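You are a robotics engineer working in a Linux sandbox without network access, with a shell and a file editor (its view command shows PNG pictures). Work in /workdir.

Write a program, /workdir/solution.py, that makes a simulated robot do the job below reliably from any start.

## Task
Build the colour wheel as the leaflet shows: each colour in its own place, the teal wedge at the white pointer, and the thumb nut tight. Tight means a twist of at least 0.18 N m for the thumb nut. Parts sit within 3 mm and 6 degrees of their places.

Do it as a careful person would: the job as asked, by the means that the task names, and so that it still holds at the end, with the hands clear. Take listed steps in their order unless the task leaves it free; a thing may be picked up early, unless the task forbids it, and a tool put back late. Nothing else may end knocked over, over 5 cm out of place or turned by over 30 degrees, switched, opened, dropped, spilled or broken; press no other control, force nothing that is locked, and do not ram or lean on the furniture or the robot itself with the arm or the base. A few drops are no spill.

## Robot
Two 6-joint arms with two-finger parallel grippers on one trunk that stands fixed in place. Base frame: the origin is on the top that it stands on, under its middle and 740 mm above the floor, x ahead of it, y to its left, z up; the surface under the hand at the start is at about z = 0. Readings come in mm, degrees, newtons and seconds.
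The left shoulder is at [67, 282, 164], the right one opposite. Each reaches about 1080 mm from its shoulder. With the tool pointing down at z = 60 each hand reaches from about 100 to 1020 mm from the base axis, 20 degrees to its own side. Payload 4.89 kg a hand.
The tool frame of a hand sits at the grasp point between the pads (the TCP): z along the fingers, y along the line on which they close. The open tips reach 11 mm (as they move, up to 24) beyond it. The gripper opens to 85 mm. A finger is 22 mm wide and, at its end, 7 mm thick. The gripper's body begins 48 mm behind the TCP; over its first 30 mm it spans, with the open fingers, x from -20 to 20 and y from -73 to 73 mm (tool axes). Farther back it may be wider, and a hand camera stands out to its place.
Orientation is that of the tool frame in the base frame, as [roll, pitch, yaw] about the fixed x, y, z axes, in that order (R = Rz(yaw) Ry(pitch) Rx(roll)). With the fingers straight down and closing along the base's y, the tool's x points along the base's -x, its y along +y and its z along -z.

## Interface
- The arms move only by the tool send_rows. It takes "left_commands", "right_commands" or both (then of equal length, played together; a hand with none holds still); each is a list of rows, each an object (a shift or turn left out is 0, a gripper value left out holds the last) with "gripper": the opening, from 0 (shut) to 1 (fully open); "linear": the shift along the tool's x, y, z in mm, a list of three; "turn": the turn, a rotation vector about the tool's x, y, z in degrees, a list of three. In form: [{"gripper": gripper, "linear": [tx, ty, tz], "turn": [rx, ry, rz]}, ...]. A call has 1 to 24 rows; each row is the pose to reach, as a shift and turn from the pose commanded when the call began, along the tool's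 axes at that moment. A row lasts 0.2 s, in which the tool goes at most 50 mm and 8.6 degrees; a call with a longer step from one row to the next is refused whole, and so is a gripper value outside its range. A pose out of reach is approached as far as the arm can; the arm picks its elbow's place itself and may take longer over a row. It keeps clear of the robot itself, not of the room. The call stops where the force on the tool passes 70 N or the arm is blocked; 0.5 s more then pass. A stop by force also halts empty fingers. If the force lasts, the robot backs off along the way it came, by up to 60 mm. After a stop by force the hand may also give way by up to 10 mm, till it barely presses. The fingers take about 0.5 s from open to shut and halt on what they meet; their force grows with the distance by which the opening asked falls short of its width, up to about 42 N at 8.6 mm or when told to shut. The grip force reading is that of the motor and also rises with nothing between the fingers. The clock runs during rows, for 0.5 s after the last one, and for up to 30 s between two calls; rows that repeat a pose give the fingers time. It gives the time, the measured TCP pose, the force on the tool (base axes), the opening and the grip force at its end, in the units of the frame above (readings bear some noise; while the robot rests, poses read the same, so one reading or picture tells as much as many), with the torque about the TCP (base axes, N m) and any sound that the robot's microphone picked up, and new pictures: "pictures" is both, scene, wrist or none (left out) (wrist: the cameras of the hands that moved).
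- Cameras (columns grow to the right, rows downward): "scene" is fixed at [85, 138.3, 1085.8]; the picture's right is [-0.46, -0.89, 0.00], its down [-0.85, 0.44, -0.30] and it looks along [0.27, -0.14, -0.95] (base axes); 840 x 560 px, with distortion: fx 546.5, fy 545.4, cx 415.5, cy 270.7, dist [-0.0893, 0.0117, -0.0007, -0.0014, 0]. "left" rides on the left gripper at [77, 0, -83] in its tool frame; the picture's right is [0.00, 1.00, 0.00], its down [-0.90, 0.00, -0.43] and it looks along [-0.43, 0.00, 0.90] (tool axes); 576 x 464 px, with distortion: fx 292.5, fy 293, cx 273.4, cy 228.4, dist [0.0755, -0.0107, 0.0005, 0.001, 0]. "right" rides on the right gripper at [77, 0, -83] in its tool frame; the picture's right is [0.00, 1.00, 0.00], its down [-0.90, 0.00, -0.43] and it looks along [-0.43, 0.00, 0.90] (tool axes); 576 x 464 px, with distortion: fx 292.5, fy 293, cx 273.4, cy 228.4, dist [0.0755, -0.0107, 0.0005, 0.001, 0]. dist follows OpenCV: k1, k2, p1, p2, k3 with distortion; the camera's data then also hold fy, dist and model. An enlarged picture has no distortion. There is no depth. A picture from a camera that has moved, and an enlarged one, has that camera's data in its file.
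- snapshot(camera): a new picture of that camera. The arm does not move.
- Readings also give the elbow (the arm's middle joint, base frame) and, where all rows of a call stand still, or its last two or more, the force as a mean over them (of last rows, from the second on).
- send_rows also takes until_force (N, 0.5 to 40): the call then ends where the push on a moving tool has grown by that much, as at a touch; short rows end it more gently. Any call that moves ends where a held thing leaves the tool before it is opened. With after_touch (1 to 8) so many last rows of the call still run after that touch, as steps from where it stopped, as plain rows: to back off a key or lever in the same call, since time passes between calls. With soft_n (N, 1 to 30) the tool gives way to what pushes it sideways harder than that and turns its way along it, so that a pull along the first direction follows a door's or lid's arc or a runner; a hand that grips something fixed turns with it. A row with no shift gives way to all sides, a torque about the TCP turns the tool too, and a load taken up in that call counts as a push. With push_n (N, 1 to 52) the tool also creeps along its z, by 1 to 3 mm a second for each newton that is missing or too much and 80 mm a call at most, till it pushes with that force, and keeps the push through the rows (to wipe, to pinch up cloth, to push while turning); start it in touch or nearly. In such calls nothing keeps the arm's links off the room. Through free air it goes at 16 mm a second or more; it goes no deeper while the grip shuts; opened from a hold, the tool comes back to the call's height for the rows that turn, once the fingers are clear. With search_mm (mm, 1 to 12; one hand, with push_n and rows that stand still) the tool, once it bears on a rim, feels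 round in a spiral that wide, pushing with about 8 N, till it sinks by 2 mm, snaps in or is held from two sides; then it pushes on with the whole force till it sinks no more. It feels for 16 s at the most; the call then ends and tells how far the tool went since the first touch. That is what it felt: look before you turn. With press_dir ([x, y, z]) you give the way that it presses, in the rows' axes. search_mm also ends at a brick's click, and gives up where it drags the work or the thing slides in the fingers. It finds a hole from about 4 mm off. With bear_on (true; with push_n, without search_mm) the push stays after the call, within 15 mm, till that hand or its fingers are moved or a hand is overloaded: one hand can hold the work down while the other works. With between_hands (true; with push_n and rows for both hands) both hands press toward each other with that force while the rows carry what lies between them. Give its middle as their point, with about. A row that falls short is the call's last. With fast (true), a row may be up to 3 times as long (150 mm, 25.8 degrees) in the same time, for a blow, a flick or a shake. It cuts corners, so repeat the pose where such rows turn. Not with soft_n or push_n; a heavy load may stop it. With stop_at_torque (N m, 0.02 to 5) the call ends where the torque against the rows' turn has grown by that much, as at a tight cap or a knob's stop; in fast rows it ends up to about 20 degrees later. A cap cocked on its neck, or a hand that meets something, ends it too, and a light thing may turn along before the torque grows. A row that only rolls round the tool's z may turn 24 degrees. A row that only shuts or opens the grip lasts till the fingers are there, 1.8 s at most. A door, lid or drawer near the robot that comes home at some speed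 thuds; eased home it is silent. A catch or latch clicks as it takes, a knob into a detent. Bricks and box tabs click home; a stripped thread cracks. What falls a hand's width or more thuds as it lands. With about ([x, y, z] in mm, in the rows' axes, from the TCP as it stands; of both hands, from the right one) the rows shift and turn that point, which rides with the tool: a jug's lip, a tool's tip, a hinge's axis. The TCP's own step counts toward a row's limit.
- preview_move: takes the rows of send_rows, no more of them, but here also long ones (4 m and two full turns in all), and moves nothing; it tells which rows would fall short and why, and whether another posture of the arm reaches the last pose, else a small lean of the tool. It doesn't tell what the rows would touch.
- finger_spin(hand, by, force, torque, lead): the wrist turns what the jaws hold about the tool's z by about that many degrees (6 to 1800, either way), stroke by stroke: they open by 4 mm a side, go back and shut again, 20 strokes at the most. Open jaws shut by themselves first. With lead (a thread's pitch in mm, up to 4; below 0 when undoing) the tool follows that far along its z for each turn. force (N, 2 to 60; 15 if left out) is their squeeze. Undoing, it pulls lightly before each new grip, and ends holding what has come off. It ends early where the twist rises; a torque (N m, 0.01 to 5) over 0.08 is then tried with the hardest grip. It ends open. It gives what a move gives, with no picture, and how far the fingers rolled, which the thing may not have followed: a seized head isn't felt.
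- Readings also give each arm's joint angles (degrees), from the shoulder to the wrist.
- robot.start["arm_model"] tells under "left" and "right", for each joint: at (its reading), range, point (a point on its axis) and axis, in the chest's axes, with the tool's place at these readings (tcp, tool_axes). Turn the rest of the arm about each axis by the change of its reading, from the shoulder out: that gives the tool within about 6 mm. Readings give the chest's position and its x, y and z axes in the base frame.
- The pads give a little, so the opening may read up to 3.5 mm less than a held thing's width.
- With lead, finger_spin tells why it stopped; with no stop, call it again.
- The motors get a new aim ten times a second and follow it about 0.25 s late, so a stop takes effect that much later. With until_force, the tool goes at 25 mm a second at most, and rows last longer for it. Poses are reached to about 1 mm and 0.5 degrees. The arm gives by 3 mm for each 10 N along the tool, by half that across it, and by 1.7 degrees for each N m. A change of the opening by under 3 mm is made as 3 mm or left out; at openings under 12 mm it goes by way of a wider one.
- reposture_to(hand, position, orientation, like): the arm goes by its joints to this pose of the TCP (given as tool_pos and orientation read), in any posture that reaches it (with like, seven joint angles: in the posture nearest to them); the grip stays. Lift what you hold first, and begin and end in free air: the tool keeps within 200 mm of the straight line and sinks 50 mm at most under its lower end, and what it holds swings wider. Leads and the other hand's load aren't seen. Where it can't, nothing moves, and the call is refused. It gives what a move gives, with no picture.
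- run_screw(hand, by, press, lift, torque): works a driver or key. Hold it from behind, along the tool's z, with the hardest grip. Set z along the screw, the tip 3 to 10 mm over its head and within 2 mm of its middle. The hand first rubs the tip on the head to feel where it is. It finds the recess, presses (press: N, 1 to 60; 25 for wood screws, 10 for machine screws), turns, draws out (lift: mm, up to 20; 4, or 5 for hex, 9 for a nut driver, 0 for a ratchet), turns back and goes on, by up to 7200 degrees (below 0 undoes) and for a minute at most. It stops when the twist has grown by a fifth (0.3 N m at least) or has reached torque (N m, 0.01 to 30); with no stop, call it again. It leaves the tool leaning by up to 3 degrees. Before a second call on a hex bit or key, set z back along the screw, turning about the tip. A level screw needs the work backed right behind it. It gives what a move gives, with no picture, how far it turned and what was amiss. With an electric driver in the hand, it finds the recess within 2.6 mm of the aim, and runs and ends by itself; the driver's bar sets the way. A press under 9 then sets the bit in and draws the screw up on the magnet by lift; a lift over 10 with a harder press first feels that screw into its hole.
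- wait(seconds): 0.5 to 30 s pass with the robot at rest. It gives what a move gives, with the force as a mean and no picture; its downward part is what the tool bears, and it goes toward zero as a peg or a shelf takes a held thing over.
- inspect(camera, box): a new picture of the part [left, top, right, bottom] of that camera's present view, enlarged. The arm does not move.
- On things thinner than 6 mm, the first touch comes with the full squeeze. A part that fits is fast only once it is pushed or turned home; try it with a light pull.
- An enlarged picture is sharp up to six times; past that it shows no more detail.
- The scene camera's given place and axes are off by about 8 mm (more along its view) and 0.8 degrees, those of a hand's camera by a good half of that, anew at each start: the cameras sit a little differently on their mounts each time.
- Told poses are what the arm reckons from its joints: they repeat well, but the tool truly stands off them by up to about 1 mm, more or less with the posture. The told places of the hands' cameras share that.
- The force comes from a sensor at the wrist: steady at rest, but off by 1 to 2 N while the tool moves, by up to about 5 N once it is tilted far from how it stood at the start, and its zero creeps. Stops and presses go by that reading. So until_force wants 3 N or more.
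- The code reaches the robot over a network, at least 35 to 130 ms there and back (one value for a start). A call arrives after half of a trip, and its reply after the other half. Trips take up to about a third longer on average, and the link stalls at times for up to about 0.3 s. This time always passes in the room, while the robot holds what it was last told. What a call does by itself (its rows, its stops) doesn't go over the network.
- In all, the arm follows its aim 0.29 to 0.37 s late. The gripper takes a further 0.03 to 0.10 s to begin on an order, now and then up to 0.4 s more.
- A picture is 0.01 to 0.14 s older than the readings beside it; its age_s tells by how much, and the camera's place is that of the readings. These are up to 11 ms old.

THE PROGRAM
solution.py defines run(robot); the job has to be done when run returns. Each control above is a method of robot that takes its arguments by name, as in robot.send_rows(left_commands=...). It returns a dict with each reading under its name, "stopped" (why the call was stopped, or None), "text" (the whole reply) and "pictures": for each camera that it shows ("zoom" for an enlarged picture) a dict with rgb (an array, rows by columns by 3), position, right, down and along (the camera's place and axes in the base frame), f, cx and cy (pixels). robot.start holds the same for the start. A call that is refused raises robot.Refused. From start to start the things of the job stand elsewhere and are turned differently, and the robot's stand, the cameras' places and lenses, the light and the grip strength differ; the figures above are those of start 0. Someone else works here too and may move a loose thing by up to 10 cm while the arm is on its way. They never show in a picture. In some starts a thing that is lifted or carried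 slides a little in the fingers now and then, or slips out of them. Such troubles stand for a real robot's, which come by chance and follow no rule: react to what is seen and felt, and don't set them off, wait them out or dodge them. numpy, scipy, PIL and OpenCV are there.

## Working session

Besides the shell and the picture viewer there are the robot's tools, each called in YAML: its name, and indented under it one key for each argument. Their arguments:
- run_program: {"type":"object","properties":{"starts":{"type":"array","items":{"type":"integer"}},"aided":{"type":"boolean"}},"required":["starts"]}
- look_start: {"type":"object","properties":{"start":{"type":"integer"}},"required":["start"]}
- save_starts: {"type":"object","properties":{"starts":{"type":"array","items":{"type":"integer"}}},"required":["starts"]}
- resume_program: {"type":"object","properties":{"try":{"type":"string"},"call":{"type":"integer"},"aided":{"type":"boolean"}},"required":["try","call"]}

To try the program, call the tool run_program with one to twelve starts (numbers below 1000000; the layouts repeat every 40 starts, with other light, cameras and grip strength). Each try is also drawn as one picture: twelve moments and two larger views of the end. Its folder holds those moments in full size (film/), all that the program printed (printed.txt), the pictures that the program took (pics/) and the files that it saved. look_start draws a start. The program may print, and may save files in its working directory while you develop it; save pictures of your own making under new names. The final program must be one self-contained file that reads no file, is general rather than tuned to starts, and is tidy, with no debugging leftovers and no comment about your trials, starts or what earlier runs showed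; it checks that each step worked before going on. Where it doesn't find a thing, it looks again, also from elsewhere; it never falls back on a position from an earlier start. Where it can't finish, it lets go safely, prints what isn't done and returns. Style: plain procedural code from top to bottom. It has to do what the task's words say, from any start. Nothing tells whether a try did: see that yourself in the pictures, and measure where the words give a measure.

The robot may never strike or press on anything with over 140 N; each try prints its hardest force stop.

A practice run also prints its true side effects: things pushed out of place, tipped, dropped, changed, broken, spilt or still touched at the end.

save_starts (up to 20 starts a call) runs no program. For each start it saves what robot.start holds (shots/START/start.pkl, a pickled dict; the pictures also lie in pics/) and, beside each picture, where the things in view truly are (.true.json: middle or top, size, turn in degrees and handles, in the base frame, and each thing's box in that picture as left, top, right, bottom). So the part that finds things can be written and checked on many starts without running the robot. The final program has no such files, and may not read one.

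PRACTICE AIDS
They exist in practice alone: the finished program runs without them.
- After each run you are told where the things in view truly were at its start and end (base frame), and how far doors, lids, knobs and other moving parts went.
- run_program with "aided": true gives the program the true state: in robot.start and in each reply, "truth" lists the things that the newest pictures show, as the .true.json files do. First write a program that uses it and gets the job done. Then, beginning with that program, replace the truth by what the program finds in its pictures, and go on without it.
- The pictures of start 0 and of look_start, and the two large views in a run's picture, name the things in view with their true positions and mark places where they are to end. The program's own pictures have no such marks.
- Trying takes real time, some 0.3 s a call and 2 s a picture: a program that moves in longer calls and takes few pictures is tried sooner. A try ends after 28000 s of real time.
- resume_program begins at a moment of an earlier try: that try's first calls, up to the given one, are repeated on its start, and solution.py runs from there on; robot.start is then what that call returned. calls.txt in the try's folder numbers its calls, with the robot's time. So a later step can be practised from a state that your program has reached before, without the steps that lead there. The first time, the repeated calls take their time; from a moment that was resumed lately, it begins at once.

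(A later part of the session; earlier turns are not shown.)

```bash
cd /workdir; wc -l dev/src/*.py; cat dev/src/a_kit.py dev/src/b_arm.py
```

```text
  185 dev/src/a_kit.py
  245 dev/src/b_arm.py
   82 dev/src/c_pictures.py
  282 dev/src/d_fit.py
  177 dev/src/e_search.py
  259 dev/src/f_handling.py
   84 dev/src/g_job.py
 1314 total
"""Builds the colour wheel: ten wedges, four discs, the hub plate, the washer and the thumb nut.

Every thing is found by fitting the edges of its known shape to a picture. Lengths are in mm and
angles in degrees; a pose is a 4x4 matrix, in the robot's base frame unless said otherwise.
"""
from itertools import islice
from types import SimpleNamespace as Record

import cv2
import numpy as np
from numpy.linalg import inv, norm
from scipy.fft import fft2, ifft2
from scipy.optimize import least_squares, linear_sum_assignment
from scipy.spatial.transform import Rotation

S = Record()  # the robot, and all that has been learnt about the room in this run
X, Y, Z = np.eye(3)


# ---------------------------------------------------------------- geometry

def pose(shift=(0, 0, 0), turn=(0, 0, 0)):
    """The pose, or poses, with this shift and this rotation vector."""
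    shift, turn = np.broadcast_arrays(np.asarray(shift, float), np.asarray(turn, float))
    result = np.tile(np.eye(4), shift.shape[:-1] + (1, 1))
    matrices = Rotation.from_rotvec(np.radians(turn.reshape(-1, 3))).as_matrix()
    result[..., :3, :3] = matrices.reshape(shift.shape + (3,))
    result[..., :3, 3] = shift
    return result


def turns(axis, angles):
    return pose(turn=np.multiply.outer(angles, axis))


def turn_of(poses):
    return np.degrees(Rotation.from_matrix(poses[..., :3, :3]).as_rotvec())


def tilt_of(poses):
    return np.degrees(np.arccos(np.clip(poses[..., 2, 2], -1, 1)))


def apply(poses, points):
    return points @ np.swapaxes(poses[..., :3, :3], -1, -2) + poses[..., None, :3, 3]


def dot(a, b):
    return np.einsum("...i,...i", a, b)


def unit(vectors):
    return vectors / np.maximum(norm(vectors, axis=-1, keepdims=True), 1e-9)


def spoke(angles):
    """Level unit vectors at these angles from the x axis."""
    angles = np.radians(angles)
    return np.multiply.outer(np.cos(angles), X) + np.multiply.outer(np.sin(angles), Y)


def segment_distance(points, a, b):
    along = np.clip(dot(points - a, b - a) / dot(b - a, b - a), 0, 1)
    return norm(points - a - along[..., None] * (b - a), axis=-1)


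# ---------------------------------------------------------------- the kit's shapes

def edge_rows(points, wall, cap, rounding=0.0, crease=1.0):
    """Edge samples: point, the normals of its two faces, rounding, and its weight as a crease."""
    ones = np.ones((len(points), 1))
    return np.hstack([points, wall * ones, cap * ones, rounding * ones, crease * ones])


def prism(corners, low, high, round_top=0.0, round_foot=0.0, crease=0.3):
    """A convex upright prism: its bounding planes, its edge samples and its corners."""
    following = np.roll(corners, -1, axis=0)
    middles, walls = (corners + following) / 2, unit(np.cross(following - corners, Z))
    planes = np.vstack([np.c_[walls, dot(walls, middles)], [0, 0, 1, high], [0, 0, -1, -low]])
    edges = [edge_rows(middles + high * Z, walls, Z, round_top, crease)]
    if round_foot is not None:
        edges.append(edge_rows(middles + low * Z, walls, -Z, round_foot, crease))
    before = np.roll(walls, 1, axis=0)
    bent = dot(before, walls) < 0.9999
    for height in np.arange(low + 3, high - round_top - 1, 2.5):
        edges.append(edge_rows(corners[bent] + height * Z, walls[bent], before[bent], crease=0))
    return Record(planes=planes, edges=np.vstack(edges),
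                  corners=np.vstack([corners + low * Z, corners + high * Z]))


def cylinder(radius, low, high, *rest):
    count = int(np.clip(2.5 * radius, 28, 60))
    corners = radius / np.cos(np.pi / count) * spoke(np.arange(count) * 360 / count)
    return prism(corners, low, high, *rest)


def block(x0, x1, y0, y1, low, high):
    return prism(np.array([[x0, y0, 0], [x1, y0, 0], [x1, y1, 0], [x0, y1, 0]], float), low, high)


def ring(radius, height, angles, outward=1, cap=Z, centre=(0, 0, 0), crease=1.0):
    """Edge samples of a flat face's round border: its outline, or a hole with outward -1."""
    return edge_rows(centre + radius * spoke(angles) + height * Z, outward * spoke(angles), cap, 0, crease)


def shape(prisms, *more_edges, **facts):
    corners = np.vstack([piece.corners for piece in prisms])
    middle = (corners.min(0) + corners.max(0)) / 2
    return Record(solids=[piece.planes for piece in prisms], corners=corners, middle=middle,
                  radius=norm(corners - middle, axis=1).max(),
                  edges=np.vstack([piece.edges for piece in prisms] + list(more_edges)), **facts)


def wedge_outline():
    """Seen from above: the knob is at the origin and the wide end lies along x."""
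    arc = 97.0 * spoke(np.linspace(-17.15, 17.15, 13)) - 65.0 * X
    left, right = np.array([-37.0, 7.63, 0]), np.array([-37.0, -7.63, 0])
    return np.vstack([arc[:-1], np.linspace(arc[-1], left, 15)[:-1],
                      np.linspace(left, right, 5)[:-1], np.linspace(right, arc[0], 15)[:-1]])


def wheel_shape():
    """The wheel's base, with the origin on the table under the stud and x toward the pointer."""
    result = shape([block(-125, 125, -125, 125, 12, 36), cylinder(105, 36, 43.5), cylinder(26, 43, 50), cylinder(4, 50, 84)]
                   + [block(x - 19, x + 19, y - 19, y + 19, 36, 43.5) for x, y in CORNERS])
    edges = [ring(26, 49.6, np.arange(0, 360, 10)),
             ring(98.4, 43.5, np.add.outer(36 * np.arange(10), np.linspace(-12, 12, 7)).ravel(), -1)]
    for angle in 18 + 36 * np.arange(10):
        for side in spoke([angle - 90, angle + 90]):
            points = np.outer(np.linspace(38, 90, 7), spoke(angle)) + 1.25 * side + 43.3 * Z
            edges.append(edge_rows(points, side, Z))
    for radius, step, centre in [(104.95, 3, 0 * Z)] + [(22.53, 12, (x, y, 0)) for x, y in CORNERS]:
        edges.append(ring(radius, 43.5, np.arange(0, 360, step), centre=centre, crease=0.2))
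        edges.append(ring(radius, 36, np.arange(0, 360, step), cap=-Z, centre=centre))
    for side, (x, y) in zip(spoke([0, 90, 180, 270]), CORNERS):
        points = np.outer(np.linspace(-115, 115, 36), np.cross(Z, side)) + 125.3 * side + 37.3 * Z
        edges.append(edge_rows(points, side, Z, 4.3, 0))
        edges.append(ring(18.2, 43.5, np.arange(0, 360, 15), -1, centre=(x, y, 0)))
    result.edges = np.vstack(edges)
    return result


# The parts in the leaflet's order: kind, tones beside the wooden board (see colour_of) in
# hundredths, and how much the lightness varies with light and sheen.
KIT = {
    "teal wedge": ("wedge", (-1, -69, -21), 12), "navy wedge": ("wedge", (-24, -32, -43), 12),
    "plum wedge": ("wedge", (-26, 24, -41), 12), "pink wedge": ("wedge", (32, 12, -23), 12),
    "red wedge": ("wedge", (-28, 63, -15), 12), "coral wedge": ("wedge", (17, 28, 0), 12),
    "mustard wedge": ("wedge", (12, 0, 39), 12), "cream wedge": ("wedge", (32, -9, -8), 12),
    "brown wedge": ("wedge", (-32, 9, -8), 12), "sage wedge": ("wedge", (-1, -36, 11), 12),
    "white disc": ("disc", (40, -13, -17), 14), "grey disc": ("disc", (-6, -17, -20), 14),
    "black disc": ("disc", (-63, -13, -19), 14), "gold disc": ("disc", (4, 4, 31), 14),
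    "hub plate": ("hub", (31, -13, -10), 14), "washer": ("washer", (10, -13, -17), 30),
    "thumb nut": ("nut", (10, 4, 24), 25),
}
# Their seats, with x toward the pointer: the wedges go clockwise from it, the discs into the corner rings.
CORNERS = [(96, 96), (96, -96), (-96, -96), (-96, 96)]
SEATS = dict(zip(KIT, [turns(Z, -36 * k) @ pose((66, 0, 36)) for k in range(10)]
                 + [pose((x, y, 36)) for x, y in CORNERS] + [pose(height * Z) for height in (50, 68, 72)]))

# A grip is (the end of the part that the hand comes from, width, how deep the pads may go).
HOLE = np.arange(0, 360, 20)
SHAPES = {
    "wedge": shape([prism(wedge_outline(), 0, 14, 1.1, 0.8), cylinder(7.5, 14, 31, 2.1, None, 0.6)],
                   grips=[(1, 15, 16.5)]),
    "disc": shape([cylinder(18, 0, 22, 2.4, 0.4)], grips=[(1, 36, 10), (-1, 36, 13)]),
    "hub": shape([cylinder(40, 0, 4.7, 1.0), cylinder(15, 4.7, 18, 1.0, None)], ring(4.5, 18, HOLE, -1),
                 grips=[(1, 30, 7)]),
    "washer": shape([cylinder(12, 0, 4, 0, None, 1)], ring(4.5, 4, HOLE, -1),
                    grips=[(1, 24, -3.5), (1, 24, 0.9)]),
    "nut": shape([cylinder(14.64, 16.2, 26.9, 1.0, 0.3), cylinder(8.9, 0, 16.2, 0, 0)],
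                 ring(4, 0, HOLE, -1, -Z), grips=[(1, 30, 15), (-1, 18, 14)]),
    "wheel": wheel_shape(),
}
BOARD_TOP, STAND_TOP = 12.0, 20.0  # the washer waits on a small stand
BOARD = block(-150, 160, -425, 425, 0, BOARD_TOP).planes  # about the place where the wheel is first found


def depth_outside(planes, points):
    """About how far the points lie outside a convex solid; below zero inside it."""
    return (points @ planes[:, :3].T - planes[:, 3]).max(-1)


def middle_of(thing):
    return apply(thing.pose, SHAPES[thing.kind].middle)[0]


# ---------------------------------------------------------------- the arms and what they may hit
# A posture is (swing of the arm, reach, height of the TCP, pitch, splay and roll of the wrist).

SIDE = {"left": 1.0, "right": -1.0}
OTHER = {"left": "right", "right": "left"}
LINK_RADII = np.array([60, 60, 50, 55, 38, 40, 40, 40, 85])
DOWN = turns(Y, 180)


def postures_of(hand, tools):
    """The postures that put the tool at these poses."""
    side, x, z = SIDE[hand], tools[..., :3, 0], tools[..., :3, 2]
    tcp = tools[..., :3, 3] - (60, 420 * side, 0)
    wrist = tcp - 242 * z
    offset = np.arcsin(np.minimum(134 / norm(wrist[..., :2], axis=-1), 1))
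    swing = np.degrees(np.arctan2(wrist[..., 1], wrist[..., 0]) + side * offset)
    out, inward = spoke(swing), spoke(swing - 90 * side)
    pitch = np.arctan2(-dot(z, out), -z[..., 2])
    back = np.sin(pitch)[..., None] * Z - np.cos(pitch)[..., None] * out
    angles = np.degrees([pitch, np.arccos(np.clip(dot(z, inward), -1, 1)),
                         np.arctan2(dot(x, np.cross(z, back)), dot(x, back))])
    return np.stack([swing, dot(tcp, out), tcp[..., 2], *angles], -1)


def arm_at(hand, postures):
    """For each posture: the tool's pose, both ends of each link, and whether the joints allow it."""
    side, swing = SIDE[hand], postures[:, 0]
    pitch, splay, roll = np.radians(postures[:, 3:].T)[..., None]
    out, inward = spoke(swing), spoke(swing - 90 * side)
    back = np.sin(pitch) * Z - np.cos(pitch) * out
    z = np.cos(splay) * inward - np.sin(splay) * (np.sin(pitch) * out + np.cos(pitch) * Z)
    x = np.cos(roll) * back + np.sin(roll) * np.cross(z, back)
    foot = np.array([60, 420 * side, 164]) + 0 * out
    tcp = foot + postures[:, 1:2] * out + (134 + 242 * np.cos(splay)) * inward + (postures[:, 2:3] - 164) * Z
    tools = pose(tcp)
    tools[:, :3, :3] = np.stack([x, np.cross(z, x), z], -1)
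    wrist3 = tcp - 242 * z
    wrist2 = wrist3 + 100 * back
    ahead, above = dot(wrist2 - foot, out), wrist2[:, 2] - 164
    bend = np.arccos(np.clip((ahead ** 2 + above ** 2 - 425 ** 2 - 392 ** 2) / (2 * 425 * 392), -1, 1))
    lift = np.arctan2(ahead, above) - np.arctan2(392 * np.sin(bend), 425 + 392 * np.cos(bend))
    elbow = foot + 425 * (np.sin(lift)[:, None] * out + np.cos(lift)[:, None] * Z)
    links = np.array([(foot - 164 * Z, foot + 20 * Z), (foot + 38 * inward, foot + 158 * inward),
                      (foot + 138 * inward, elbow + 138 * inward), (elbow + 27 * inward, elbow + 147 * inward),
                      (elbow + 7 * inward, wrist2 - 127 * inward), (wrist2 - 147 * inward, wrist2),
                      (wrist2 + 20 * back, wrist3), (wrist3 - 20 * z, tcp - 95 * z), (tcp - 95 * z, tcp)])
    joints = np.c_[swing, np.degrees(np.c_[lift, bend, lift + bend - pitch[:, 0]]), postures[:, 4:],
                   dot(wrist3 - foot, out)]
    allowed = (joints > (-166, -88, 22, -58, 25, -170, 70)) & (joints < (166, 105, 159, 265, 155, 170, 1000))
    return tools, links, allowed.all(1)


def tip_of(opening):
    """How far the fingertips reach beyond the TCP at this opening."""
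    return 24.3 - 57 + np.sqrt(57 ** 2 - (opening / 2 - 5.2) ** 2)


def hand_balls(opening):
    """The gripper and its camera as balls (x, y, z, radius) in the tool's frame."""
    half, tip = opening / 2, tip_of(opening)
    finger = [(x, half + y, tip, 0) for x in (-11, -5.5, 0, 5.5, 11) for y in (0, 7)]
    finger += [(x, half + 4, tip - z, 4) for x in (-7, 7) for z in (6, 13, 20, 28)]
    finger += [(0, half + 9, tip - 38, 14), (0, half + 20, tip - 52, 14), (0, 38 + half / 2, -45, 18),
               (0, 56, -72, 20), (0, 16, -72, 27)]
    finger = np.array(finger)
    return np.vstack([finger, finger * (1, -1, 1, 1), (83, 0, -93, 24), (55, 0, -105, 22), (-40, 0, -96, 26)])


def room_gap(points):
    """Distance to table, board, leaflet and wall, the shelf above, and the things beside the board."""
    if S.board is None:
        return points[..., 2] - 200
    local = apply(inv(S.board), points)
    x, y, z = np.moveaxis(local, -1, 0)
    beside = np.maximum(z - 260, (z + 2 * (500 + np.minimum(y, 60 - y))) / 2.24)
    return np.min([z, depth_outside(BOARD, local), 355 - x, 0.587 * z - 0.81 * (x - 165),
                   745 - z - 0.6 * np.maximum(x - 150, 0), beside], axis=0)


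def gaps(hand, postures, opening, load=None, ignore=None, other=None):
    """For each posture: the least gap to the robot itself and the least gap to all else.

    load holds the points of a carried part in the tool's frame; other is the other arm's posture.
    """
    tools, links, allowed = arm_at(hand, postures)
    balls = hand_balls(opening)
    if load is not None:
        balls = np.vstack([balls, np.c_[load, np.zeros(len(load))]])
    share = np.linspace(0, 1, 7)[:, None]
    points = np.hstack([a[:, None] + share * (b - a)[:, None] for a, b in links[2:8]]
                       + [apply(tools, balls[:, :3])])
    radii = np.r_[np.repeat(LINK_RADII[2:8], 7), balls[:, 3]]

    def gap_to(a, b, radius, first=0):
        return (segment_distance(points[:, first:], a, b) - radii[first:]).min(1) - radius

    other_links = arm_at(OTHER[hand], (posture(OTHER[hand]) if other is None else other)[None])[1]
    own = [gap_to(*links[k][:, :, None], LINK_RADII[k], first) for k, first in ((0, 21), (1, 21), (2, 21), (4, 42))]
    own += [gap_to(*link, radius + 8) for link, radius in zip(other_links, LINK_RADII)]
    own += [gap_to(0 * Z, 60 * Z, 45), gap_to(95 * Z - 100 * X, 95 * Z + 50 * X, 22),
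            gap_to(83 * Z, 1090 * Z - 245 * X, 25)]
    points, radii = points[:, 7:], radii[7:]  # the upper arm never comes near the room
    rest = room_gap(points) - radii
    for thing in S.things.values():
        if thing is not ignore:
            near = norm(points - middle_of(thing), axis=-1) - radii < SHAPES[thing.kind].radius + 20
            local = apply(inv(thing.pose), points[near])
            outside = np.min([depth_outside(planes, local) for planes in SHAPES[thing.kind].solids], axis=0)
            rest[near] = np.minimum(rest[near], outside - np.broadcast_to(radii, near.shape)[near])
    return np.where(allowed, np.min(own, axis=0), -100), rest.min(1)


def parks(hand):
    """Postures that keep an arm out of the way; the last is swung back the farthest."""
    return np.array([[SIDE[hand] * swing, reach, 330, 0, 90, 0] for swing, reach in ((35, 340), (85, 340), (158, 420))])


def effort(hand, postures, opening, before, least=0.6, ignore=None):
    """How unhandy each posture is, coming from before; infinite where something is in the way."""
    own, rest = gaps(hand, postures, opening, ignore=ignore, other=parks(OTHER[hand])[-1])
    way = (np.abs(postures - before) * (0.05, 0.01, 0.01, 0.03, 0.03, 0.03)).sum(-1)
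    cost = way + np.maximum(45 - own, 0) ** 2 / 25 + np.maximum(postures[:, 1] - 450, 0) ** 2 / 4000
    return np.where((own > 14) & (rest > least), cost + 3 * np.maximum(2 - rest, 0), np.inf)


def sameness(hand, postures, tried):
    """A cost for postures that are much like those already tried, given as (hand, posture)."""
    return sum(40 * np.exp(-(((postures - old) / (8, 50, 30, 20, 20, 45)) ** 2).sum(-1))
               for who, old in tried if who == hand)


# ---------------------------------------------------------------- moving

def tool(hand):
    """The tool's pose as last read."""
    turn = Rotation.from_euler("xyz", S.now[hand + "_orientation"], degrees=True).as_rotvec()
    return pose(S.now[hand + "_tool_pos"], np.degrees(turn))


def posture(hand):
    return postures_of(hand, S.aim[hand])


def width(hand):
    return float(S.now[hand + "_grip_width"])


def settle():
    S.now = S.robot.wait(seconds=0.5)


def rows_for(hand, path):
    return [{"linear": step[:3, 3].tolist(), "turn": turn_of(step).tolist()} for step in inv(S.aim[hand]) @ path]


def send(hand, path, opening=None, **options):
    """Moves the tool through these poses, one row each. Tells whether it got to the last."""
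    for first in range(0, len(path), 21):
        piece = path[first:first + 21]
        rows = rows_for(hand, piece)
        if opening is not None:
            rows[0]["gripper"] = float(np.clip(opening / 85, 0, 1))
        S.now = S.robot.send_rows(**{hand + "_commands": rows}, **options)
        S.aim[hand] = piece[-1]
        miss = inv(piece[-1]) @ tool(hand)
        if S.now["stopped"] or norm(miss[:3, 3]) > 6 or norm(turn_of(miss)) > 4:
            settle()
            S.aim[hand] = tool(hand)
            return False
    return True


def in_reach(hand, path):
    """Whether the robot itself finds that the tool can pass through these poses."""
    rows = rows_for(hand, path[np.linspace(len(path) - 1, 0, min(len(path), 24)).round().astype(int)[::-1]])
    try:
        return "every row is in reach" in S.robot.preview_move(**{hand + "_commands": rows})["text"]
    except S.robot.Refused:
        return False


def line(start, goal, step):
    """Poses along the straight way from start to goal, at most step apart."""
    way = inv(start) @ goal
    count = int(max(norm(way[:3, 3]) / step, norm(turn_of(way)) / 7.5)) + 1
    share = np.arange(1, count + 1)[:, None] / count
    return start @ pose(share * way[:3, 3], share * turn_of(way))


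def straight(hand, goal, step=30, opening=None, **options):
    return send(hand, line(S.aim[hand], goal, step), opening, **options)


def set_fingers(hand, opening):
    send(hand, np.array([S.aim[hand]] * 2), opening)


def sweep(hand, start, goal, step):
    """Postures from start to goal, so close together that the tool moves about step between them."""
    tools = arm_at(hand, np.linspace(start, goal, 21))[0]
    steps = inv(tools[:-1]) @ tools[1:]
    longest = max(norm(steps[:, :3, 3], axis=1).max(), 5.5 * norm(turn_of(steps), axis=1).max())
    return np.linspace(start, goal, int(20 * longest / step) + 2)


def free_ways(hand, goal, opening, load):
    """Paths of the tool to a posture that touch nothing: directly, over the top, or by some detour."""
    start, dice = posture(hand), np.random.default_rng(0)
    thing, points = load or (None, None)
    own, rest = gaps(hand, np.array([start, goal]), opening, points, thing)
    need_own, need_rest = min(own.min() - 2, 30), min(rest.min() - 1, 10)
    routes = [[start, goal]]
    for rise in (20, 45, 90, 160, 260):
        top = min(start[2], goal[2]) + rise
        routes.append([start, *(np.r_[end[:2], max(end[2], top), end[3:]] for end in (start, goal)), goal])
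    for _ in range(40):
        shift = dice.normal(size=6) * (25, 70, 0, 10, 10, 30) + (0, 50, dice.uniform(0, 150), 0, 0, 0)
        routes.append([start, (start + goal) / 2 + shift, goal])
        routes.append([start, start + shift, goal + shift, goal])
    for route in routes:
        legs = [(a, b) for a, b in zip(route, route[1:]) if norm(a - b) > 1e-6]
        own, rest = gaps(hand, np.vstack([goal] + [sweep(hand, *leg, 14) for leg in legs]), opening, points, thing)
        if own.min() > max(need_own, -20) and rest.min() > need_rest:
            yield [arm_at(hand, sweep(hand, *leg, 42))[0][1:] for leg in legs]


def travel(hand, goal, opening=None, load=None):
    """Takes the arm to a posture through free air. load is (a carried thing, its points in the tool's frame)."""
    for legs in islice(free_ways(hand, goal, max(width(hand), opening or 0), load), 16):
        if not legs or in_reach(hand, np.vstack(legs)):
            return all(send(hand, leg, opening) for leg in legs)
    return False


def make_way(hand, postures):
    """Parks the other arm, if need be, so that this one can pass through the postures."""
    other, stops = OTHER[hand], [posture(hand), *postures]
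    way = np.vstack([sweep(hand, a, b, 60) for a, b in zip(stops, stops[1:])])
    free = gaps(hand, way, 85, other=parks(other)[-1])[0]
    for k, park in enumerate([posture(other), *parks(other)]):
        if (gaps(hand, way, 85, other=park)[0] >= np.minimum(free, 70)).all():
            return k == 0 or travel(other, park)
    return False
```

```bash
cd /workdir; cat dev/src/c_pictures.py dev/src/d_fit.py
```

```text
# ---------------------------------------------------------------- pictures

def camera_of(picture):
    axes = np.transpose([picture["right"], picture["down"], picture["along"]])
    return pose(picture["position"], np.degrees(Rotation.from_matrix(axes).as_rotvec()))


def project(view, points):
    local = (points - view.camera[:3, 3]) @ view.camera[:3, :3]
    return view.f * local[..., :2] / np.maximum(local[..., 2:], 1) + view.centre


def sample(image, pixels):
    pixels = np.atleast_2d(pixels).astype(np.float32)
    flat = pixels if pixels.ndim == 3 else pixels[None]
    values = cv2.remap(image, flat, None, cv2.INTER_LINEAR, borderMode=cv2.BORDER_REPLICATE)
    return values if pixels.ndim == 3 else values[0]


def in_frame(view, points, border=3):
    pixels = project(view, points)
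    return ((pixels > border) & (pixels < np.array(view.rgb.shape[1::-1]) - border)).all(-1)


def finger_solids(opening):
    """Convex solids, in the tool's frame, that cover what a hand's camera sees of its fingers."""
    half, tip = opening / 2, tip_of(opening)
    boxes = [(11, half + 0.5, half + 9, tip - 40, tip), (11, half + 3, half + 17, tip - 62, tip - 20),
             (18, half, 76, -90, tip - 52)]
    return [block(-x, x, *sorted((side * y0, side * y1)), z0, z1).planes
            for x, y0, y1, z0, z1 in boxes for side in (1, -1)]


def view_of(picture, hand, opening):
    """A picture with its true camera, the tool's pose, and its colours made ready for finding edges."""
    told, light = camera_of(picture), np.log(picture["rgb"].astype(np.float32) + 30)
    tones = light @ np.float32([[0.33, 1.1, 0], [0.45, -1.1, 0.8], [0.22, 0, -0.8]])
    return Record(hand=hand, rgb=picture["rgb"], f=picture["f"], centre=np.array([picture["cx"], picture["cy"]]),
                  told=told, camera=told @ S.skew[hand], tool=told @ inv(S.mount[hand]), fingers=finger_solids(opening),
                  tones=cv2.GaussianBlur(tones, (0, 0), 0.8))


def photograph(hand, target=None, span=None):
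    """The whole view of a hand's camera, or an enlarged part that is span wide at the target."""
    settle()
    lens = S.robot.start["pictures"][hand]
    size = np.array(lens["rgb"].shape[1::-1])
    middle = half = size / 2
    if span:
        x, y, z = apply(inv(tool(hand) @ S.mount[hand] @ S.skew[hand]), target)[0]
        half = half * np.clip(lens["f"] * span / z / size[0], 0.17, 1)
        bulge = 1 + lens.get("dist", [0])[0] * (x * x + y * y) / (z * z)
        middle = np.clip(lens["f"] * bulge * np.array([x, y]) / z + (lens["cx"], lens["cy"]), half, size - half)
    box = [int(round(value)) for value in (*(middle - half), *(middle + half))]
    return view_of(S.robot.inspect(camera=hand, box=box)["pictures"]["zoom"], hand, width(hand))


def lookouts(hand, target, distance):
    """Postures from which a hand's camera has the target in plain view, and how unhandy each is.

    From afar it looks steeply down. From near by it looks aslant, so that a part's sides show.
    """
    leans = [Z * 0] + [lean * spoke(angle) for lean in (15, 32, 48) for angle in range(0, 360, 45)]
    tools = (pose(turn=leans)[:, None] @ turns(Z, np.arange(0, 360, 30)) @ DOWN).reshape(-1, 4, 4)
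    eye, best_slant = S.mount[hand][:3, 3], 12 if distance > 250 else 24
    sight = np.linspace(eye, eye + distance * turns(Y, -best_slant)[:3, 2], 10)
    tools[:, :3, 3] = target - tools[:, :3, :3] @ sight[-1]
    postures = postures_of(hand, tools)
    cost = effort(hand, postures, 85, posture(hand), least=25) + sameness(hand, postures, S.looks)
    blocked = gaps(hand, postures, 85, sight[2:], other=parks(OTHER[hand])[-1])[0] < 14
    slant = np.degrees(np.arccos(-tools[:, 2, :3] @ unit(sight[-1] - eye)))
    return postures, np.where(blocked, np.inf, cost + np.abs(slant - best_slant) / 2 + tilt_of(DOWN @ tools) / 10)


def go_to_best(hand, postures, cost):
    """Takes the open hand to the handiest of the postures that it can get to."""
    for k in np.argsort(cost)[:4]:
        if np.isfinite(cost[k]) and make_way(hand, [postures[k]]) and travel(hand, postures[k], 85):
            return True
    return False


# ---------------------------------------------------------------- fitting a shape to a picture

FAINT = 0.008  # an edge's least change of tone for each pixel


def behind(planes, points, eye, grow):
    """Which points a convex solid, grown by so much, hides from the eye."""
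    a, b = points @ planes[:, :3].T - planes[:, 3] - grow, eye @ planes[:, :3].T - planes[:, 3] - grow
    crossing = a / np.where(a == b, 1e-9, a - b)
    enter = np.where(a > 0, np.where(b < a, crossing, np.inf), 0).max(1)
    return enter < np.where((a <= 0) & (b > 0), crossing, 1).min(1)


def in_sight(view, points, screens=()):
    """Which points are in the picture, and hidden neither by the fingers nor by the screening things."""
    seen = in_frame(view, points)
    groups = [(view.tool, view.fingers)]
    for at, solids in groups + [(thing.pose, SHAPES[thing.kind].solids) for thing in screens]:
        local, eye = apply(inv(at), points), apply(inv(at), view.camera[:3, 3])
        for planes in solids:
            seen &= ~behind(planes, local, eye, 0.4)
    return seen


def outline(view, edges, at):
    """Where edge samples show from this camera, the direction across each, and its weight."""
    corner, wall, cap, rounding = edges[:, :3], edges[:, 3:6], edges[:, 6:9], edges[:, 9:10]
    centre = corner - rounding * (wall + cap)
    sight = unit((view.camera[:3, 3] - at[:3, 3]) @ at[:3, :3] - centre)
    a, b = dot(sight, wall), dot(sight, cap)
    contour = (a > 0) != (b > 0)
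    weight = np.where(contour, 1, edges[:, 10] * (a > 0))
    use = weight > 0
    wall, cap, sight, a, b = wall[use], cap[use], sight[use], a[use, None], b[use, None]
    bulge = unit(np.where(contour[use, None], np.abs(b) * wall + np.abs(a) * cap, wall + cap))
    across = unit(np.cross(np.cross(wall, cap), sight))
    across *= np.sign(dot(across, wall))[:, None]
    return apply(at, centre[use] + rounding[use] * bulge), across @ at[:3, :3].T, weight[use]


def open_edges(view, kind, at, screens=()):
    """The edge samples of a shape that nothing hides."""
    edges, eye = SHAPES[kind].edges, apply(inv(at), view.camera[:3, 3])
    seen = in_sight(view, apply(at, edges[:, :3]), screens)
    for planes in SHAPES[kind].solids:
        seen &= ~behind(planes, edges[:, :3], eye, -0.3)
    return edges[seen]


def nearest_edges(view, points, across, reach, pixel, falling):
    """How far across from each point the picture has a sharp edge, and how sure that edge is.

    At the points marked as falling, only an edge that is darker on its outer side counts.
    """
    middle = project(view, points)
    normal = project(view, points + 0.75 * pixel * across) - middle
    count = int(reach / pixel / 0.75) + 5
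    line = middle[:, None] + np.arange(-count, count + 1)[:, None] * normal[:, None]
    sideways = 2 * normal[:, None, ::-1] * (1, -1)
    one, two, three = (sample(view.tones, line + side * sideways) for side in (-1, 0, 1))
    profile = (one + two + three) / 3
    change = profile[:, 2:] - profile[:, :-2]
    slope = norm(change, axis=2) / 1.5
    slope[falling] *= change[falling, :, 0] < 0
    before, here, after = slope[:, 3:-5], slope[:, 4:-4], slope[:, 5:-3]
    sharp = here - np.minimum(slope[:, :-8], slope[:, 8:]) - norm(one - three, axis=2)[:, 5:-5] / 4
    sharp = np.maximum(sharp, 0) * ((here >= before) & (here >= after))
    offsets = 0.75 * pixel * np.arange(5 - count, count - 4)
    best = np.arange(len(points)), (np.sqrt(sharp) * np.exp(-(offsets / reach) ** 2)).argmax(1)
    before, here, after, sharp = before[best], here[best], after[best], sharp[best]
    between = np.clip(0.5 * (before - after) / np.minimum(before - 2 * here + after, -1e-6), -1, 1)
    return offsets[best[1]] + 0.75 * pixel * between, sharp ** 2 / (sharp ** 2 + FAINT ** 2)


def fit(view, kind, guess, reach, slack=(8, 8, 15, 15), screens=()):
    """The pose near guess at which the shape's edges lie on those of the picture, and the share that do.

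    Edges are sought within reach; slack is how far the guess may be off: sideways, in height, in tilt and in yaw.
    """
    at, pivot = guess, pose(SHAPES[kind].middle)
    pixel = norm(guess[:3, 3] - view.camera[:3, 3]) / view.f
    finest = max(3 * pixel, 1.0)
    stiffness = np.repeat([*slack[:2], *np.radians(slack[2:])], (2, 1, 2, 1)) ** -2
    for k, reach in enumerate(np.r_[np.geomspace(max(reach, finest), finest, 5), finest]):
        if k % 3 == 0:
            edges = open_edges(view, kind, at, screens)
        points, across, weight = outline(view, edges, at)
        if len(points) < 12:
            return guess, 0.0
        offset, sure = nearest_edges(view, points, across, reach, pixel, (kind == "wheel") & (points[:, 2] > 40))
        centre = (at @ pivot)[:3, 3]
        levers = np.c_[across, np.cross(points - centre, across)]
        drift = np.r_[centre - (guess @ pivot)[:3, 3], np.radians(turn_of(at @ inv(guess)))]
        change = np.zeros(6)
        for scale in reach * np.array([0.5, 0.25, 0.15, 0.12]):
            trust = weight * sure / (scale ** 2 + (offset - levers @ change) ** 2) / 4
            change = np.linalg.solve(levers.T * trust @ levers + np.diag(stiffness),
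                                     levers.T @ (trust * offset) - stiffness * drift)
        at = pose(centre + change[:3], np.degrees(change[3:])) @ pose(-centre) @ at
    close = np.exp(-((offset - levers @ change) / ((0.6 if kind == "nut" else 0.2) + 0.8 * pixel)) ** 2)
    facing = across @ view.camera[:3, :2]
    sides = 2 * (facing[:, 0] > 0) + (facing[:, 1] > 0)
    held, all_of = np.bincount(sides, weight * sure * close, 4), np.bincount(sides, weight, 4)
    return at, float(0.6 * held.sum() / all_of.sum() + 0.4 * (held / (all_of + 1e-9))[all_of > weight.sum() / 10].min())


def best_of(fits):
    return max(fits, key=lambda result: result[1])


# ---------------------------------------------------------------- finding shapes in a picture

def edge_map(view, height, grain):
    """The picture's edges as seen straight down on a level plane: twice their angle, as complex numbers."""
    eye, size = view.camera[:3, 3], np.array(view.rgb.shape[1::-1])
    rays = np.c_[(np.array([[0, 0], [0, 1], [1, 0], [1, 1]]) * size - view.centre) / view.f, np.ones(4)]
    rays = rays @ view.camera[:3, :3].T
    corners = eye + rays * ((eye[2] - height) / np.maximum(-rays[:, 2], 0.6 * norm(rays, axis=1)))[:, None]
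    fine = int(np.clip(round(grain * view.f / (eye[2] - height)), 1, 5))
    first, counts = np.r_[corners[:, :2].min(0), height], np.ptp(corners[:, :2], axis=0) // grain
    xs, ys = (first[k] + grain * ((np.arange(counts[k] * fine) + 0.5) / fine - 0.5) for k in (0, 1))
    grid = np.stack([*np.meshgrid(xs, ys), np.full((len(ys), len(xs)), height)], -1)
    tones = sample(view.tones, project(view, grid))
    dx, dy = (cv2.Sobel(tones, cv2.CV_32F, k, 1 - k, scale=1 / 8) for k in (1, 0))
    slope = np.sqrt((dx * dx + dy * dy).sum(2))
    sharp = np.maximum(slope - cv2.GaussianBlur(slope, (0, 0), 2.5), 0) * in_frame(view, grid)
    field = np.dstack([(dx * dx - dy * dy).sum(2), 2 * (dx * dy).sum(2)])
    field *= (sharp ** 2 / (sharp ** 2 + (0.6 * FAINT) ** 2) / (slope ** 2 + 1e-9))[..., None]
    field = cv2.resize(field, None, fx=1 / fine, fy=1 / fine, interpolation=cv2.INTER_AREA)
    field = fine * cv2.GaussianBlur(field, (0, 0), 1.1)
    return Record(field=field[..., 0] + 1j * field[..., 1], corner=first, grain=grain, eye=eye)


def on_map(chart, points):
    """The map's cells (column, row) in which these points show."""
    level = chart.eye + (points - chart.eye) * ((chart.corner[2] - chart.eye[2]) / (points - chart.eye)[..., 2:])
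    return (level - chart.corner)[..., :2] / chart.grain


def peaks(chart, edges, yaws, least, most):
    """The poses in the map's plane at which a flat outline, turned by one of the yaws, matches best."""
    size = [cv2.getOptimalDFTSize(n + 40) for n in chart.field.shape]
    spectrum = fft2(chart.field.astype(np.complex64), size)
    scores = []
    for turn in turns(Z, yaws):
        cells = np.rint(apply(turn, edges[:, :3]) / chart.grain).astype(int)
        stencil = np.zeros(size, np.complex64)
        np.add.at(stencil, (cells[:, 1] % size[0], cells[:, 0] % size[1]), (apply(turn, edges[:, 3:6]) @ (1, 1j, 0)) ** 2)
        scores.append(ifft2(spectrum * fft2(stencil).conj()).real / len(edges))
    best, which = np.max(scores, 0).astype(np.float32), np.argmax(scores, 0)
    rows, columns = np.nonzero((best > least) & (best == cv2.dilate(best, np.ones((15, 15)))))
    order = np.argsort(-best[rows, columns])[:most]
    return [pose(chart.corner + chart.grain * np.array([c, r, 0]), yaws[which[r, c]] * Z)
            for r, c in zip(rows[order], columns[order])]


def find_wheel(view, yaws):
    """The wheel's pose in a picture, turned by about one of the yaws; None if it does not show."""
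    for flat in peaks(edge_map(view, 43.5, 1.5), SHAPES["wheel"].edges, yaws, 0.15, 2):
        at, score = fit(view, "wheel", flat @ pose(-43.5 * Z), 6)
        if score > 0.55:
            return at
    return None


def standing_on(height, kind, at, eye):
    """The pose moved along the line of sight until the part's lowest point is at that height."""
    ray = apply(at, SHAPES[kind].middle)[0] - eye
    return pose(ray * (height - apply(at, SHAPES[kind].corners)[:, 2].min()) / ray[2]) @ at


def best_fit(view, chart, kind, guess):
    """Fits a part that may be some mm off the guess; it leans otherwise only if that fits clearly better."""
    centre = apply(guess, SHAPES[kind].middle)[0]
    shifts = np.array([(x, y) for x in range(-5, 6) for y in range(-5, 6)])
    trials = []
    for lean in [0 * Z, *(11 * spoke(np.arange(0, 360, 60))), *(22 * spoke(np.arange(0, 360, 30)))]:
        at = pose(centre, lean) @ pose(-centre) @ guess
        points, across, weight = outline(view, SHAPES[kind].edges, at)
        cells = on_map(chart, points)
        normal = unit(on_map(chart, points + np.cross(across, unit(points - chart.eye))) - cells) @ (1j, -1)
        cells = np.clip(np.rint(cells + shifts[:, None]).astype(int), 0, np.array(chart.field.shape[::-1]) - 1)
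        match = (chart.field[cells[..., 1], cells[..., 0]] * normal.conj() ** 2).real @ weight / weight.sum()
        trials.append((match.max(), pose((*chart.grain * shifts[match.argmax()], 0)) @ at))
    off_board = depth_outside(BOARD[:4], apply(inv(S.board), centre))[0]
    margin = 0.03 if 0 < off_board < SHAPES[kind].radius else 0.25
    if chart.corner[2] > 45:
        level, score = fit(view, kind, trials[0][1], 4, (8, 8, 0.2, 15))
    else:
        grounds = [0] * int(off_board > -5) + [BOARD_TOP] * int(off_board < 12) + [STAND_TOP] * (kind == "washer")
        level, score = best_of(fit(view, kind, standing_on(ground, kind, trials[0][1], chart.eye), 4, (8, 0.1, 0.2, 15))
                               for ground in grounds)
    trials.sort(key=lambda trial: -trial[0])
    if score > 0.95 - margin or trials[0][0] < 0.3:
        return level, score
    at, other = best_of(fit(view, kind, at, 4) for _, at in trials[:3])
    return (at, other) if other > score + margin and tilt_of(inv(guess) @ at) > 5 else (level, score)


def colour_of(view, thing):
    """A part's tones (lightness, red against green, green against blue) less those of the board beside it."""
    points, across, weight = outline(view, open_edges(view, thing.kind, thing.pose), thing.pose)
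    inside = (points - np.multiply.outer((2.5, 4), across))[:, weight == 1].reshape(-1, 3)
    tones = sample(view.tones, project(view, inside))
    board = np.array([(x, y, BOARD_TOP) for x in range(-140, 151, 14) for y in range(-415, 416, 14) if abs(y) > 145])
    board = apply(S.board, board)
    board = board[in_sight(view, board)]
    if len(board) > 20:
        nearest = board[np.argsort(norm(board - middle_of(thing), axis=1))[:160]]
        S.board_tones[view.hand] = np.median(sample(view.tones, project(view, nearest)), axis=0)
    return np.median(tones[tones[:, 0] >= np.median(tones[:, 0])], axis=0) - S.board_tones[view.hand]


def worth(find, name):
    """How well a find passes for the part of that name, by its edges and its colour."""
    kind, tones, sheen = KIT[name]
    misfit = norm((100 * find.colour - tones) / (sheen, 5, 5))
    return (find.score - 0.25) * find.shown - 0.012 * misfit ** 2 if find.kind == kind else -1


def evidence(find):
    return max(worth(find, name) for name in KIT) * np.sqrt(find.detail * SHAPES[find.kind].radius)


def distinct(found):
    """Of the finds that overlap, those with the most evidence."""
    kept = []
    for thing in sorted((find for find in found if evidence(find) > 0), key=evidence, reverse=True):
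        local = [(other, apply(inv(other.pose), middle_of(thing))[0]) for other in kept]
        if all(depth_outside(SHAPES[other.kind].solids[0], point * (1, 1, 0) + SHAPES[other.kind].middle * Z) > 8
               or abs(point[2]) > 45 for other, point in local):
            kept.append(thing)
    return kept


# How parts are sought: kind, tilt, the yaws to try, and how many to expect at most.
SEARCHES = [("wedge", 0, np.arange(0, 360, 9), 11), ("hub", 0, [0], 1), ("washer", 0, [0], 3),
            ("disc", 0, [0], 7), ("disc", 32, np.arange(0, 360, 30), 5), ("disc", 90, np.arange(0, 180, 15), 3),
            ("nut", 0, [0], 4), ("nut", 180, [0], 4), ("nut", 90, np.arange(0, 360, 20), 3)]


def grounds_near(point, span):
    """About how high a part may rest within span of this point: beside the wheel, on it, or on its stud."""
    x, y, _ = apply(inv(S.wheel.pose), point)[0]
    outside = max(abs(x), abs(y)) - 124
    return [8] * int(outside > -span) + [44] * int(outside < span) + [72] * int(np.hypot(x, y) < 15 + span)


def may_lie_at(view, point, ground):
    """Whether a point in a picture is over such ground, and not on the robot or far from the board."""
    x, y, _ = apply(inv(S.board), point)[0]
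    if not (-400 < x < 200 and abs(y) < 555) or ground not in grounds_near(point, 5):
        return False
    sight = apply(inv(view.tool), np.linspace(view.camera[:3, 3], point, 12)[3:])
    return gaps(view.hand, postures_of(view.hand, view.tool[None]), 85, sight)[0][0] > 6


def detect(view, kinds, ground=8):
    """The parts of these kinds in a picture that rest at about the height of this ground."""
    chart, found = edge_map(view, ground + 15, 1.3), []
    for kind, tilt, yaws, most in SEARCHES:
        if kind not in kinds:
            continue
        lying = turns(Y, tilt) @ pose(-SHAPES[kind].middle)
        points, across, _ = outline(Record(camera=pose(1e4 * Z)), SHAPES[kind].edges, lying)
        height = ground - apply(lying, SHAPES[kind].corners)[:, 2].min()
        for flat in peaks(chart, np.c_[points, across], np.array(yaws), 0.2, most):
            ray = flat[:3, 3] - chart.eye
            flat[:3, 3] = chart.eye + ray * (height - chart.eye[2]) / ray[2]
            if not may_lie_at(view, flat[:3, 3], ground):
                continue
            ends = [0, 180] if (kind, tilt) == ("disc", 90) else [0]
            at, score = best_of(best_fit(view, chart, kind, flat @ turn @ lying) for turn in turns(Z, ends))
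            corners = apply(at, SHAPES[kind].corners)
            thing = Record(kind=kind, pose=at, score=score, shown=in_sight(view, corners).mean())
            if score > 0.35 and thing.shown > 0.8 and abs(corners[:, 2].min() - ground) < 22:
                thing.colour = colour_of(view, thing)
                thing.detail = outline(view, open_edges(view, kind, at), at)[2].sum()
                found.append(thing)
    return distinct(found)
```

```bash
cd /workdir; cat dev/src/e_search.py
```

```text
# ---------------------------------------------------------------- finding the wheel and the parts

def look(target, distance, span=None, hands=None, wrist=None):
    """A picture of the target by the hand that gets there best, with its wrist near the angles given."""
    options = [(hand, *lookouts(hand, target, distance)) for hand in hands or S.hands]
    for hand, postures, cost in sorted(options, key=lambda option: option[2].min()):
        if wrist is not None:
            cost = cost + np.abs(postures[:, 3:] - wrist).sum(1)
        if go_to_best(hand, postures, cost):
            S.looks.append((hand, posture(hand)))
            return photograph(hand, target, span)
    return None


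def yaw_of(at):
    return np.degrees(np.arctan2(at[1, 0], at[0, 0]))


def locate_wheel():
    """Looks over the table until the wheel shows."""
    for hand, x, y in [("left", 340, 190), ("right", 340, -120), ("left", 340, 400), ("left", 300, 50),
                       ("right", 340, -380), ("left", 450, 250), ("right", 450, -200)]:
        view = look(np.array([x, y, 0.0]), 460, hands=[hand])
        at = view and find_wheel(view, np.arange(-88, 90, 4))
        if at is not None:
            S.wheel.pose = S.board = pose(at[:3, 3] * (1, 1, 0), yaw_of(at) * Z)
            S.things["wheel"] = S.wheel
            return True
    return False


def note_pointer(view, at):
    """Adds to the count of how much lighter the wheel is at its far mark than at its near one."""
    marks = np.array([[x, y, 37] for x in (114, 116, 118) for y in (-4, -2, 0, 2, 4)])
    marks = apply(at @ turns(Z, [0, 180]), marks)
    if in_sight(view, marks.reshape(-1, 3)).all():
        far, near = np.percentile(sample(view.tones, project(view, marks))[..., 0], 20, axis=1)
        S.pointer += far - near


def calibrate(hand):
    """Learns how a hand's camera sits on its mount, from the wheel as seen with the wrist turned various ways."""
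    sightings = []
    for wrist in (0, 90, -110), (20, 90, -40), (-10, 105, 40), (0, 75, 110), (0, 90, 0), (-20, 80, -70):
        view = look(apply(S.wheel.pose, 44 * Z)[0], 290, 340, [hand], wrist)
        at = view and find_wheel(view, yaw_of(S.wheel.pose) + np.array([-1.5, 0, 1.5]))
        if at is not None:
            note_pointer(view, at)
            sightings.append((view.told, inv(view.camera) @ at))
        if len(sightings) == 4:
            break
    else:
        return
    marks = 100 * spoke([0, 90, 180, 270]) + 44 * Z

    def misfit(values):
        skew, wheel = pose(values[:3], values[3:6]), pose(values[6:9], values[9:])
        apart = [apply(told @ skew @ seen, marks) - apply(wheel, marks) for told, seen in sightings]
        return np.r_[np.ravel(apart), values[:11] / (8, 8, 8, 1, 1, 1, np.inf, np.inf, 0.3, 0.05, 0.05)]

    values = least_squares(misfit, np.r_[np.zeros(6), S.wheel.pose[:3, 3], turn_of(S.wheel.pose)]).x
    S.skew[hand] = pose(values[:3], values[3:6])
    S.wheel.pose = S.board = pose(values[6:9], values[9:])
    S.hands.append(hand)


def seat_of(name):
    """A part's seat in the wheel's frame."""
    return turns(Z, 180 * (S.pointer < 0)) @ SEATS[name]


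def note_wheel(at):
    """Notes where the wheel stands now, and with it the parts that it holds."""
    S.wheel.pose = pose(at[:3, 3], yaw_of(at) * Z)
    for name in S.seated:
        S.things[name].pose = S.wheel.pose @ seat_of(name)


def all_but(thing):
    return [other for other in S.things.values() if other is not thing]


def see_wheel(view):
    """Measures where the wheel stands now, as a push may shift it a little. Tells whether it shows."""
    best = None, 0
    for shift in 0 * Z, *(2 * spoke([0, 90, 180, 270])):
        best = best_of([best, fit(view, "wheel", pose(shift) @ S.wheel.pose, 2.5, (1.5, 1.5, 0.1, 0.3), all_but(S.wheel))])
        if best[1] > 0.58:
            break
    if best[1] > 0.42:
        note_wheel(best[0])
    return best[1] > 0.42


def overview():
    """A picture of the whole wheel from above, which is sought anew if it has been moved."""
    for distance in 290, 400, 400:
        view = look(apply(S.wheel.pose, 44 * Z)[0], distance, 1.2 * distance)
        if view is None or see_wheel(view):
            return view
        at = find_wheel(view, yaw_of(S.wheel.pose) + np.arange(-40, 41, 4))
        if at is not None:
            note_wheel(at)
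    return None


def take_in(finds, names):
    """Shares out the kit's names among the finds and notes where the named parts lie. Tells whether all do."""
    table = np.zeros((len(KIT), len(finds)))
    for row, name in enumerate(KIT):
        for column, find in enumerate(finds):
            stayed = name in S.things and norm(middle_of(find) - middle_of(S.things[name])) < 18
            table[row, column] = max(worth(find, name) + 0.1 * stayed, 0)
    named = {list(KIT)[row]: finds[column] for row, column in zip(*linear_sum_assignment(-table))
             if table[row, column] > 0.1}
    S.things.update({name: named[name] for name in names if name in named})
    return all(name in named for name in names)


def places(xs, ys):
    return apply(S.board, np.array([(x, y, 20) for y in ys for x in xs]))


def survey():
    """Looks over the board on both sides of the wheel and notes the parts."""
    finds = []
    for target in places((50, -130), (380, 200, -200, -380)):
        view = look(target, 380, 440)
        finds += detect(view, SHAPES) if view else []
    take_in(distinct(finds), KIT)


def spot(name, target, distance, span):
    """Looks for one part around the target."""
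    view = look(target, distance, span)
    if view is None:
        return False
    finds = [find for ground in grounds_near(target, span / 2) for find in detect(view, [KIT[name][0]], ground)]
    return take_in(distinct(finds), [name])


def find_part(name):
    """Looks closely at a part. If it is not where it was, looks round that place and then everywhere."""
    targets = [*places((50, -130), (380, 200, 0, -200, -380)), *places((-40, -240), (470, 290, 100, -100, -290, -470))]
    if name in S.things:
        last = middle_of(S.things[name])
        if spot(name, last, 210, 170):
            return True
        targets = [last, last] + sorted(targets, key=lambda target: norm(target - last))
    return any(spot(name, target, 360, 380) and spot(name, middle_of(S.things[name]), 210, 170) for target in targets)


def shows_seated(view, name):
    """Whether a picture shows a part in its seat."""
    thing, seat = S.things[name], S.wheel.pose @ seat_of(name)
    at, score = fit(view, thing.kind, seat, 2, (1.5, 0.3, 0.5, 1.5), all_but(thing))
    return score > 0.48 and norm((at - seat)[:3, 3]) < 2.2


def check_seat(hand, name):
    """Looks from where a hand stands whether a part lies in its seat."""
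    kind = KIT[name][0]
    see_wheel(photograph(hand))
    middle = apply(S.wheel.pose @ seat_of(name), SHAPES[kind].middle)[0]
    return shows_seated(photograph(hand, middle, 3.6 * SHAPES[kind].radius), name)


def found_seated(name):
    """Whether a part that was found near its seat lies in it, as seen from two sides."""
    thing = S.things[name]
    middle = apply(S.wheel.pose @ seat_of(name), SHAPES[thing.kind].middle)[0]
    if norm(middle_of(thing) - middle) > 6 or tilt_of(thing.pose) > 20:
        return False
    views = (look(middle, 210, 300) for _ in range(2))
    return all(view and check_seat(view.hand, name) for view in views)
```

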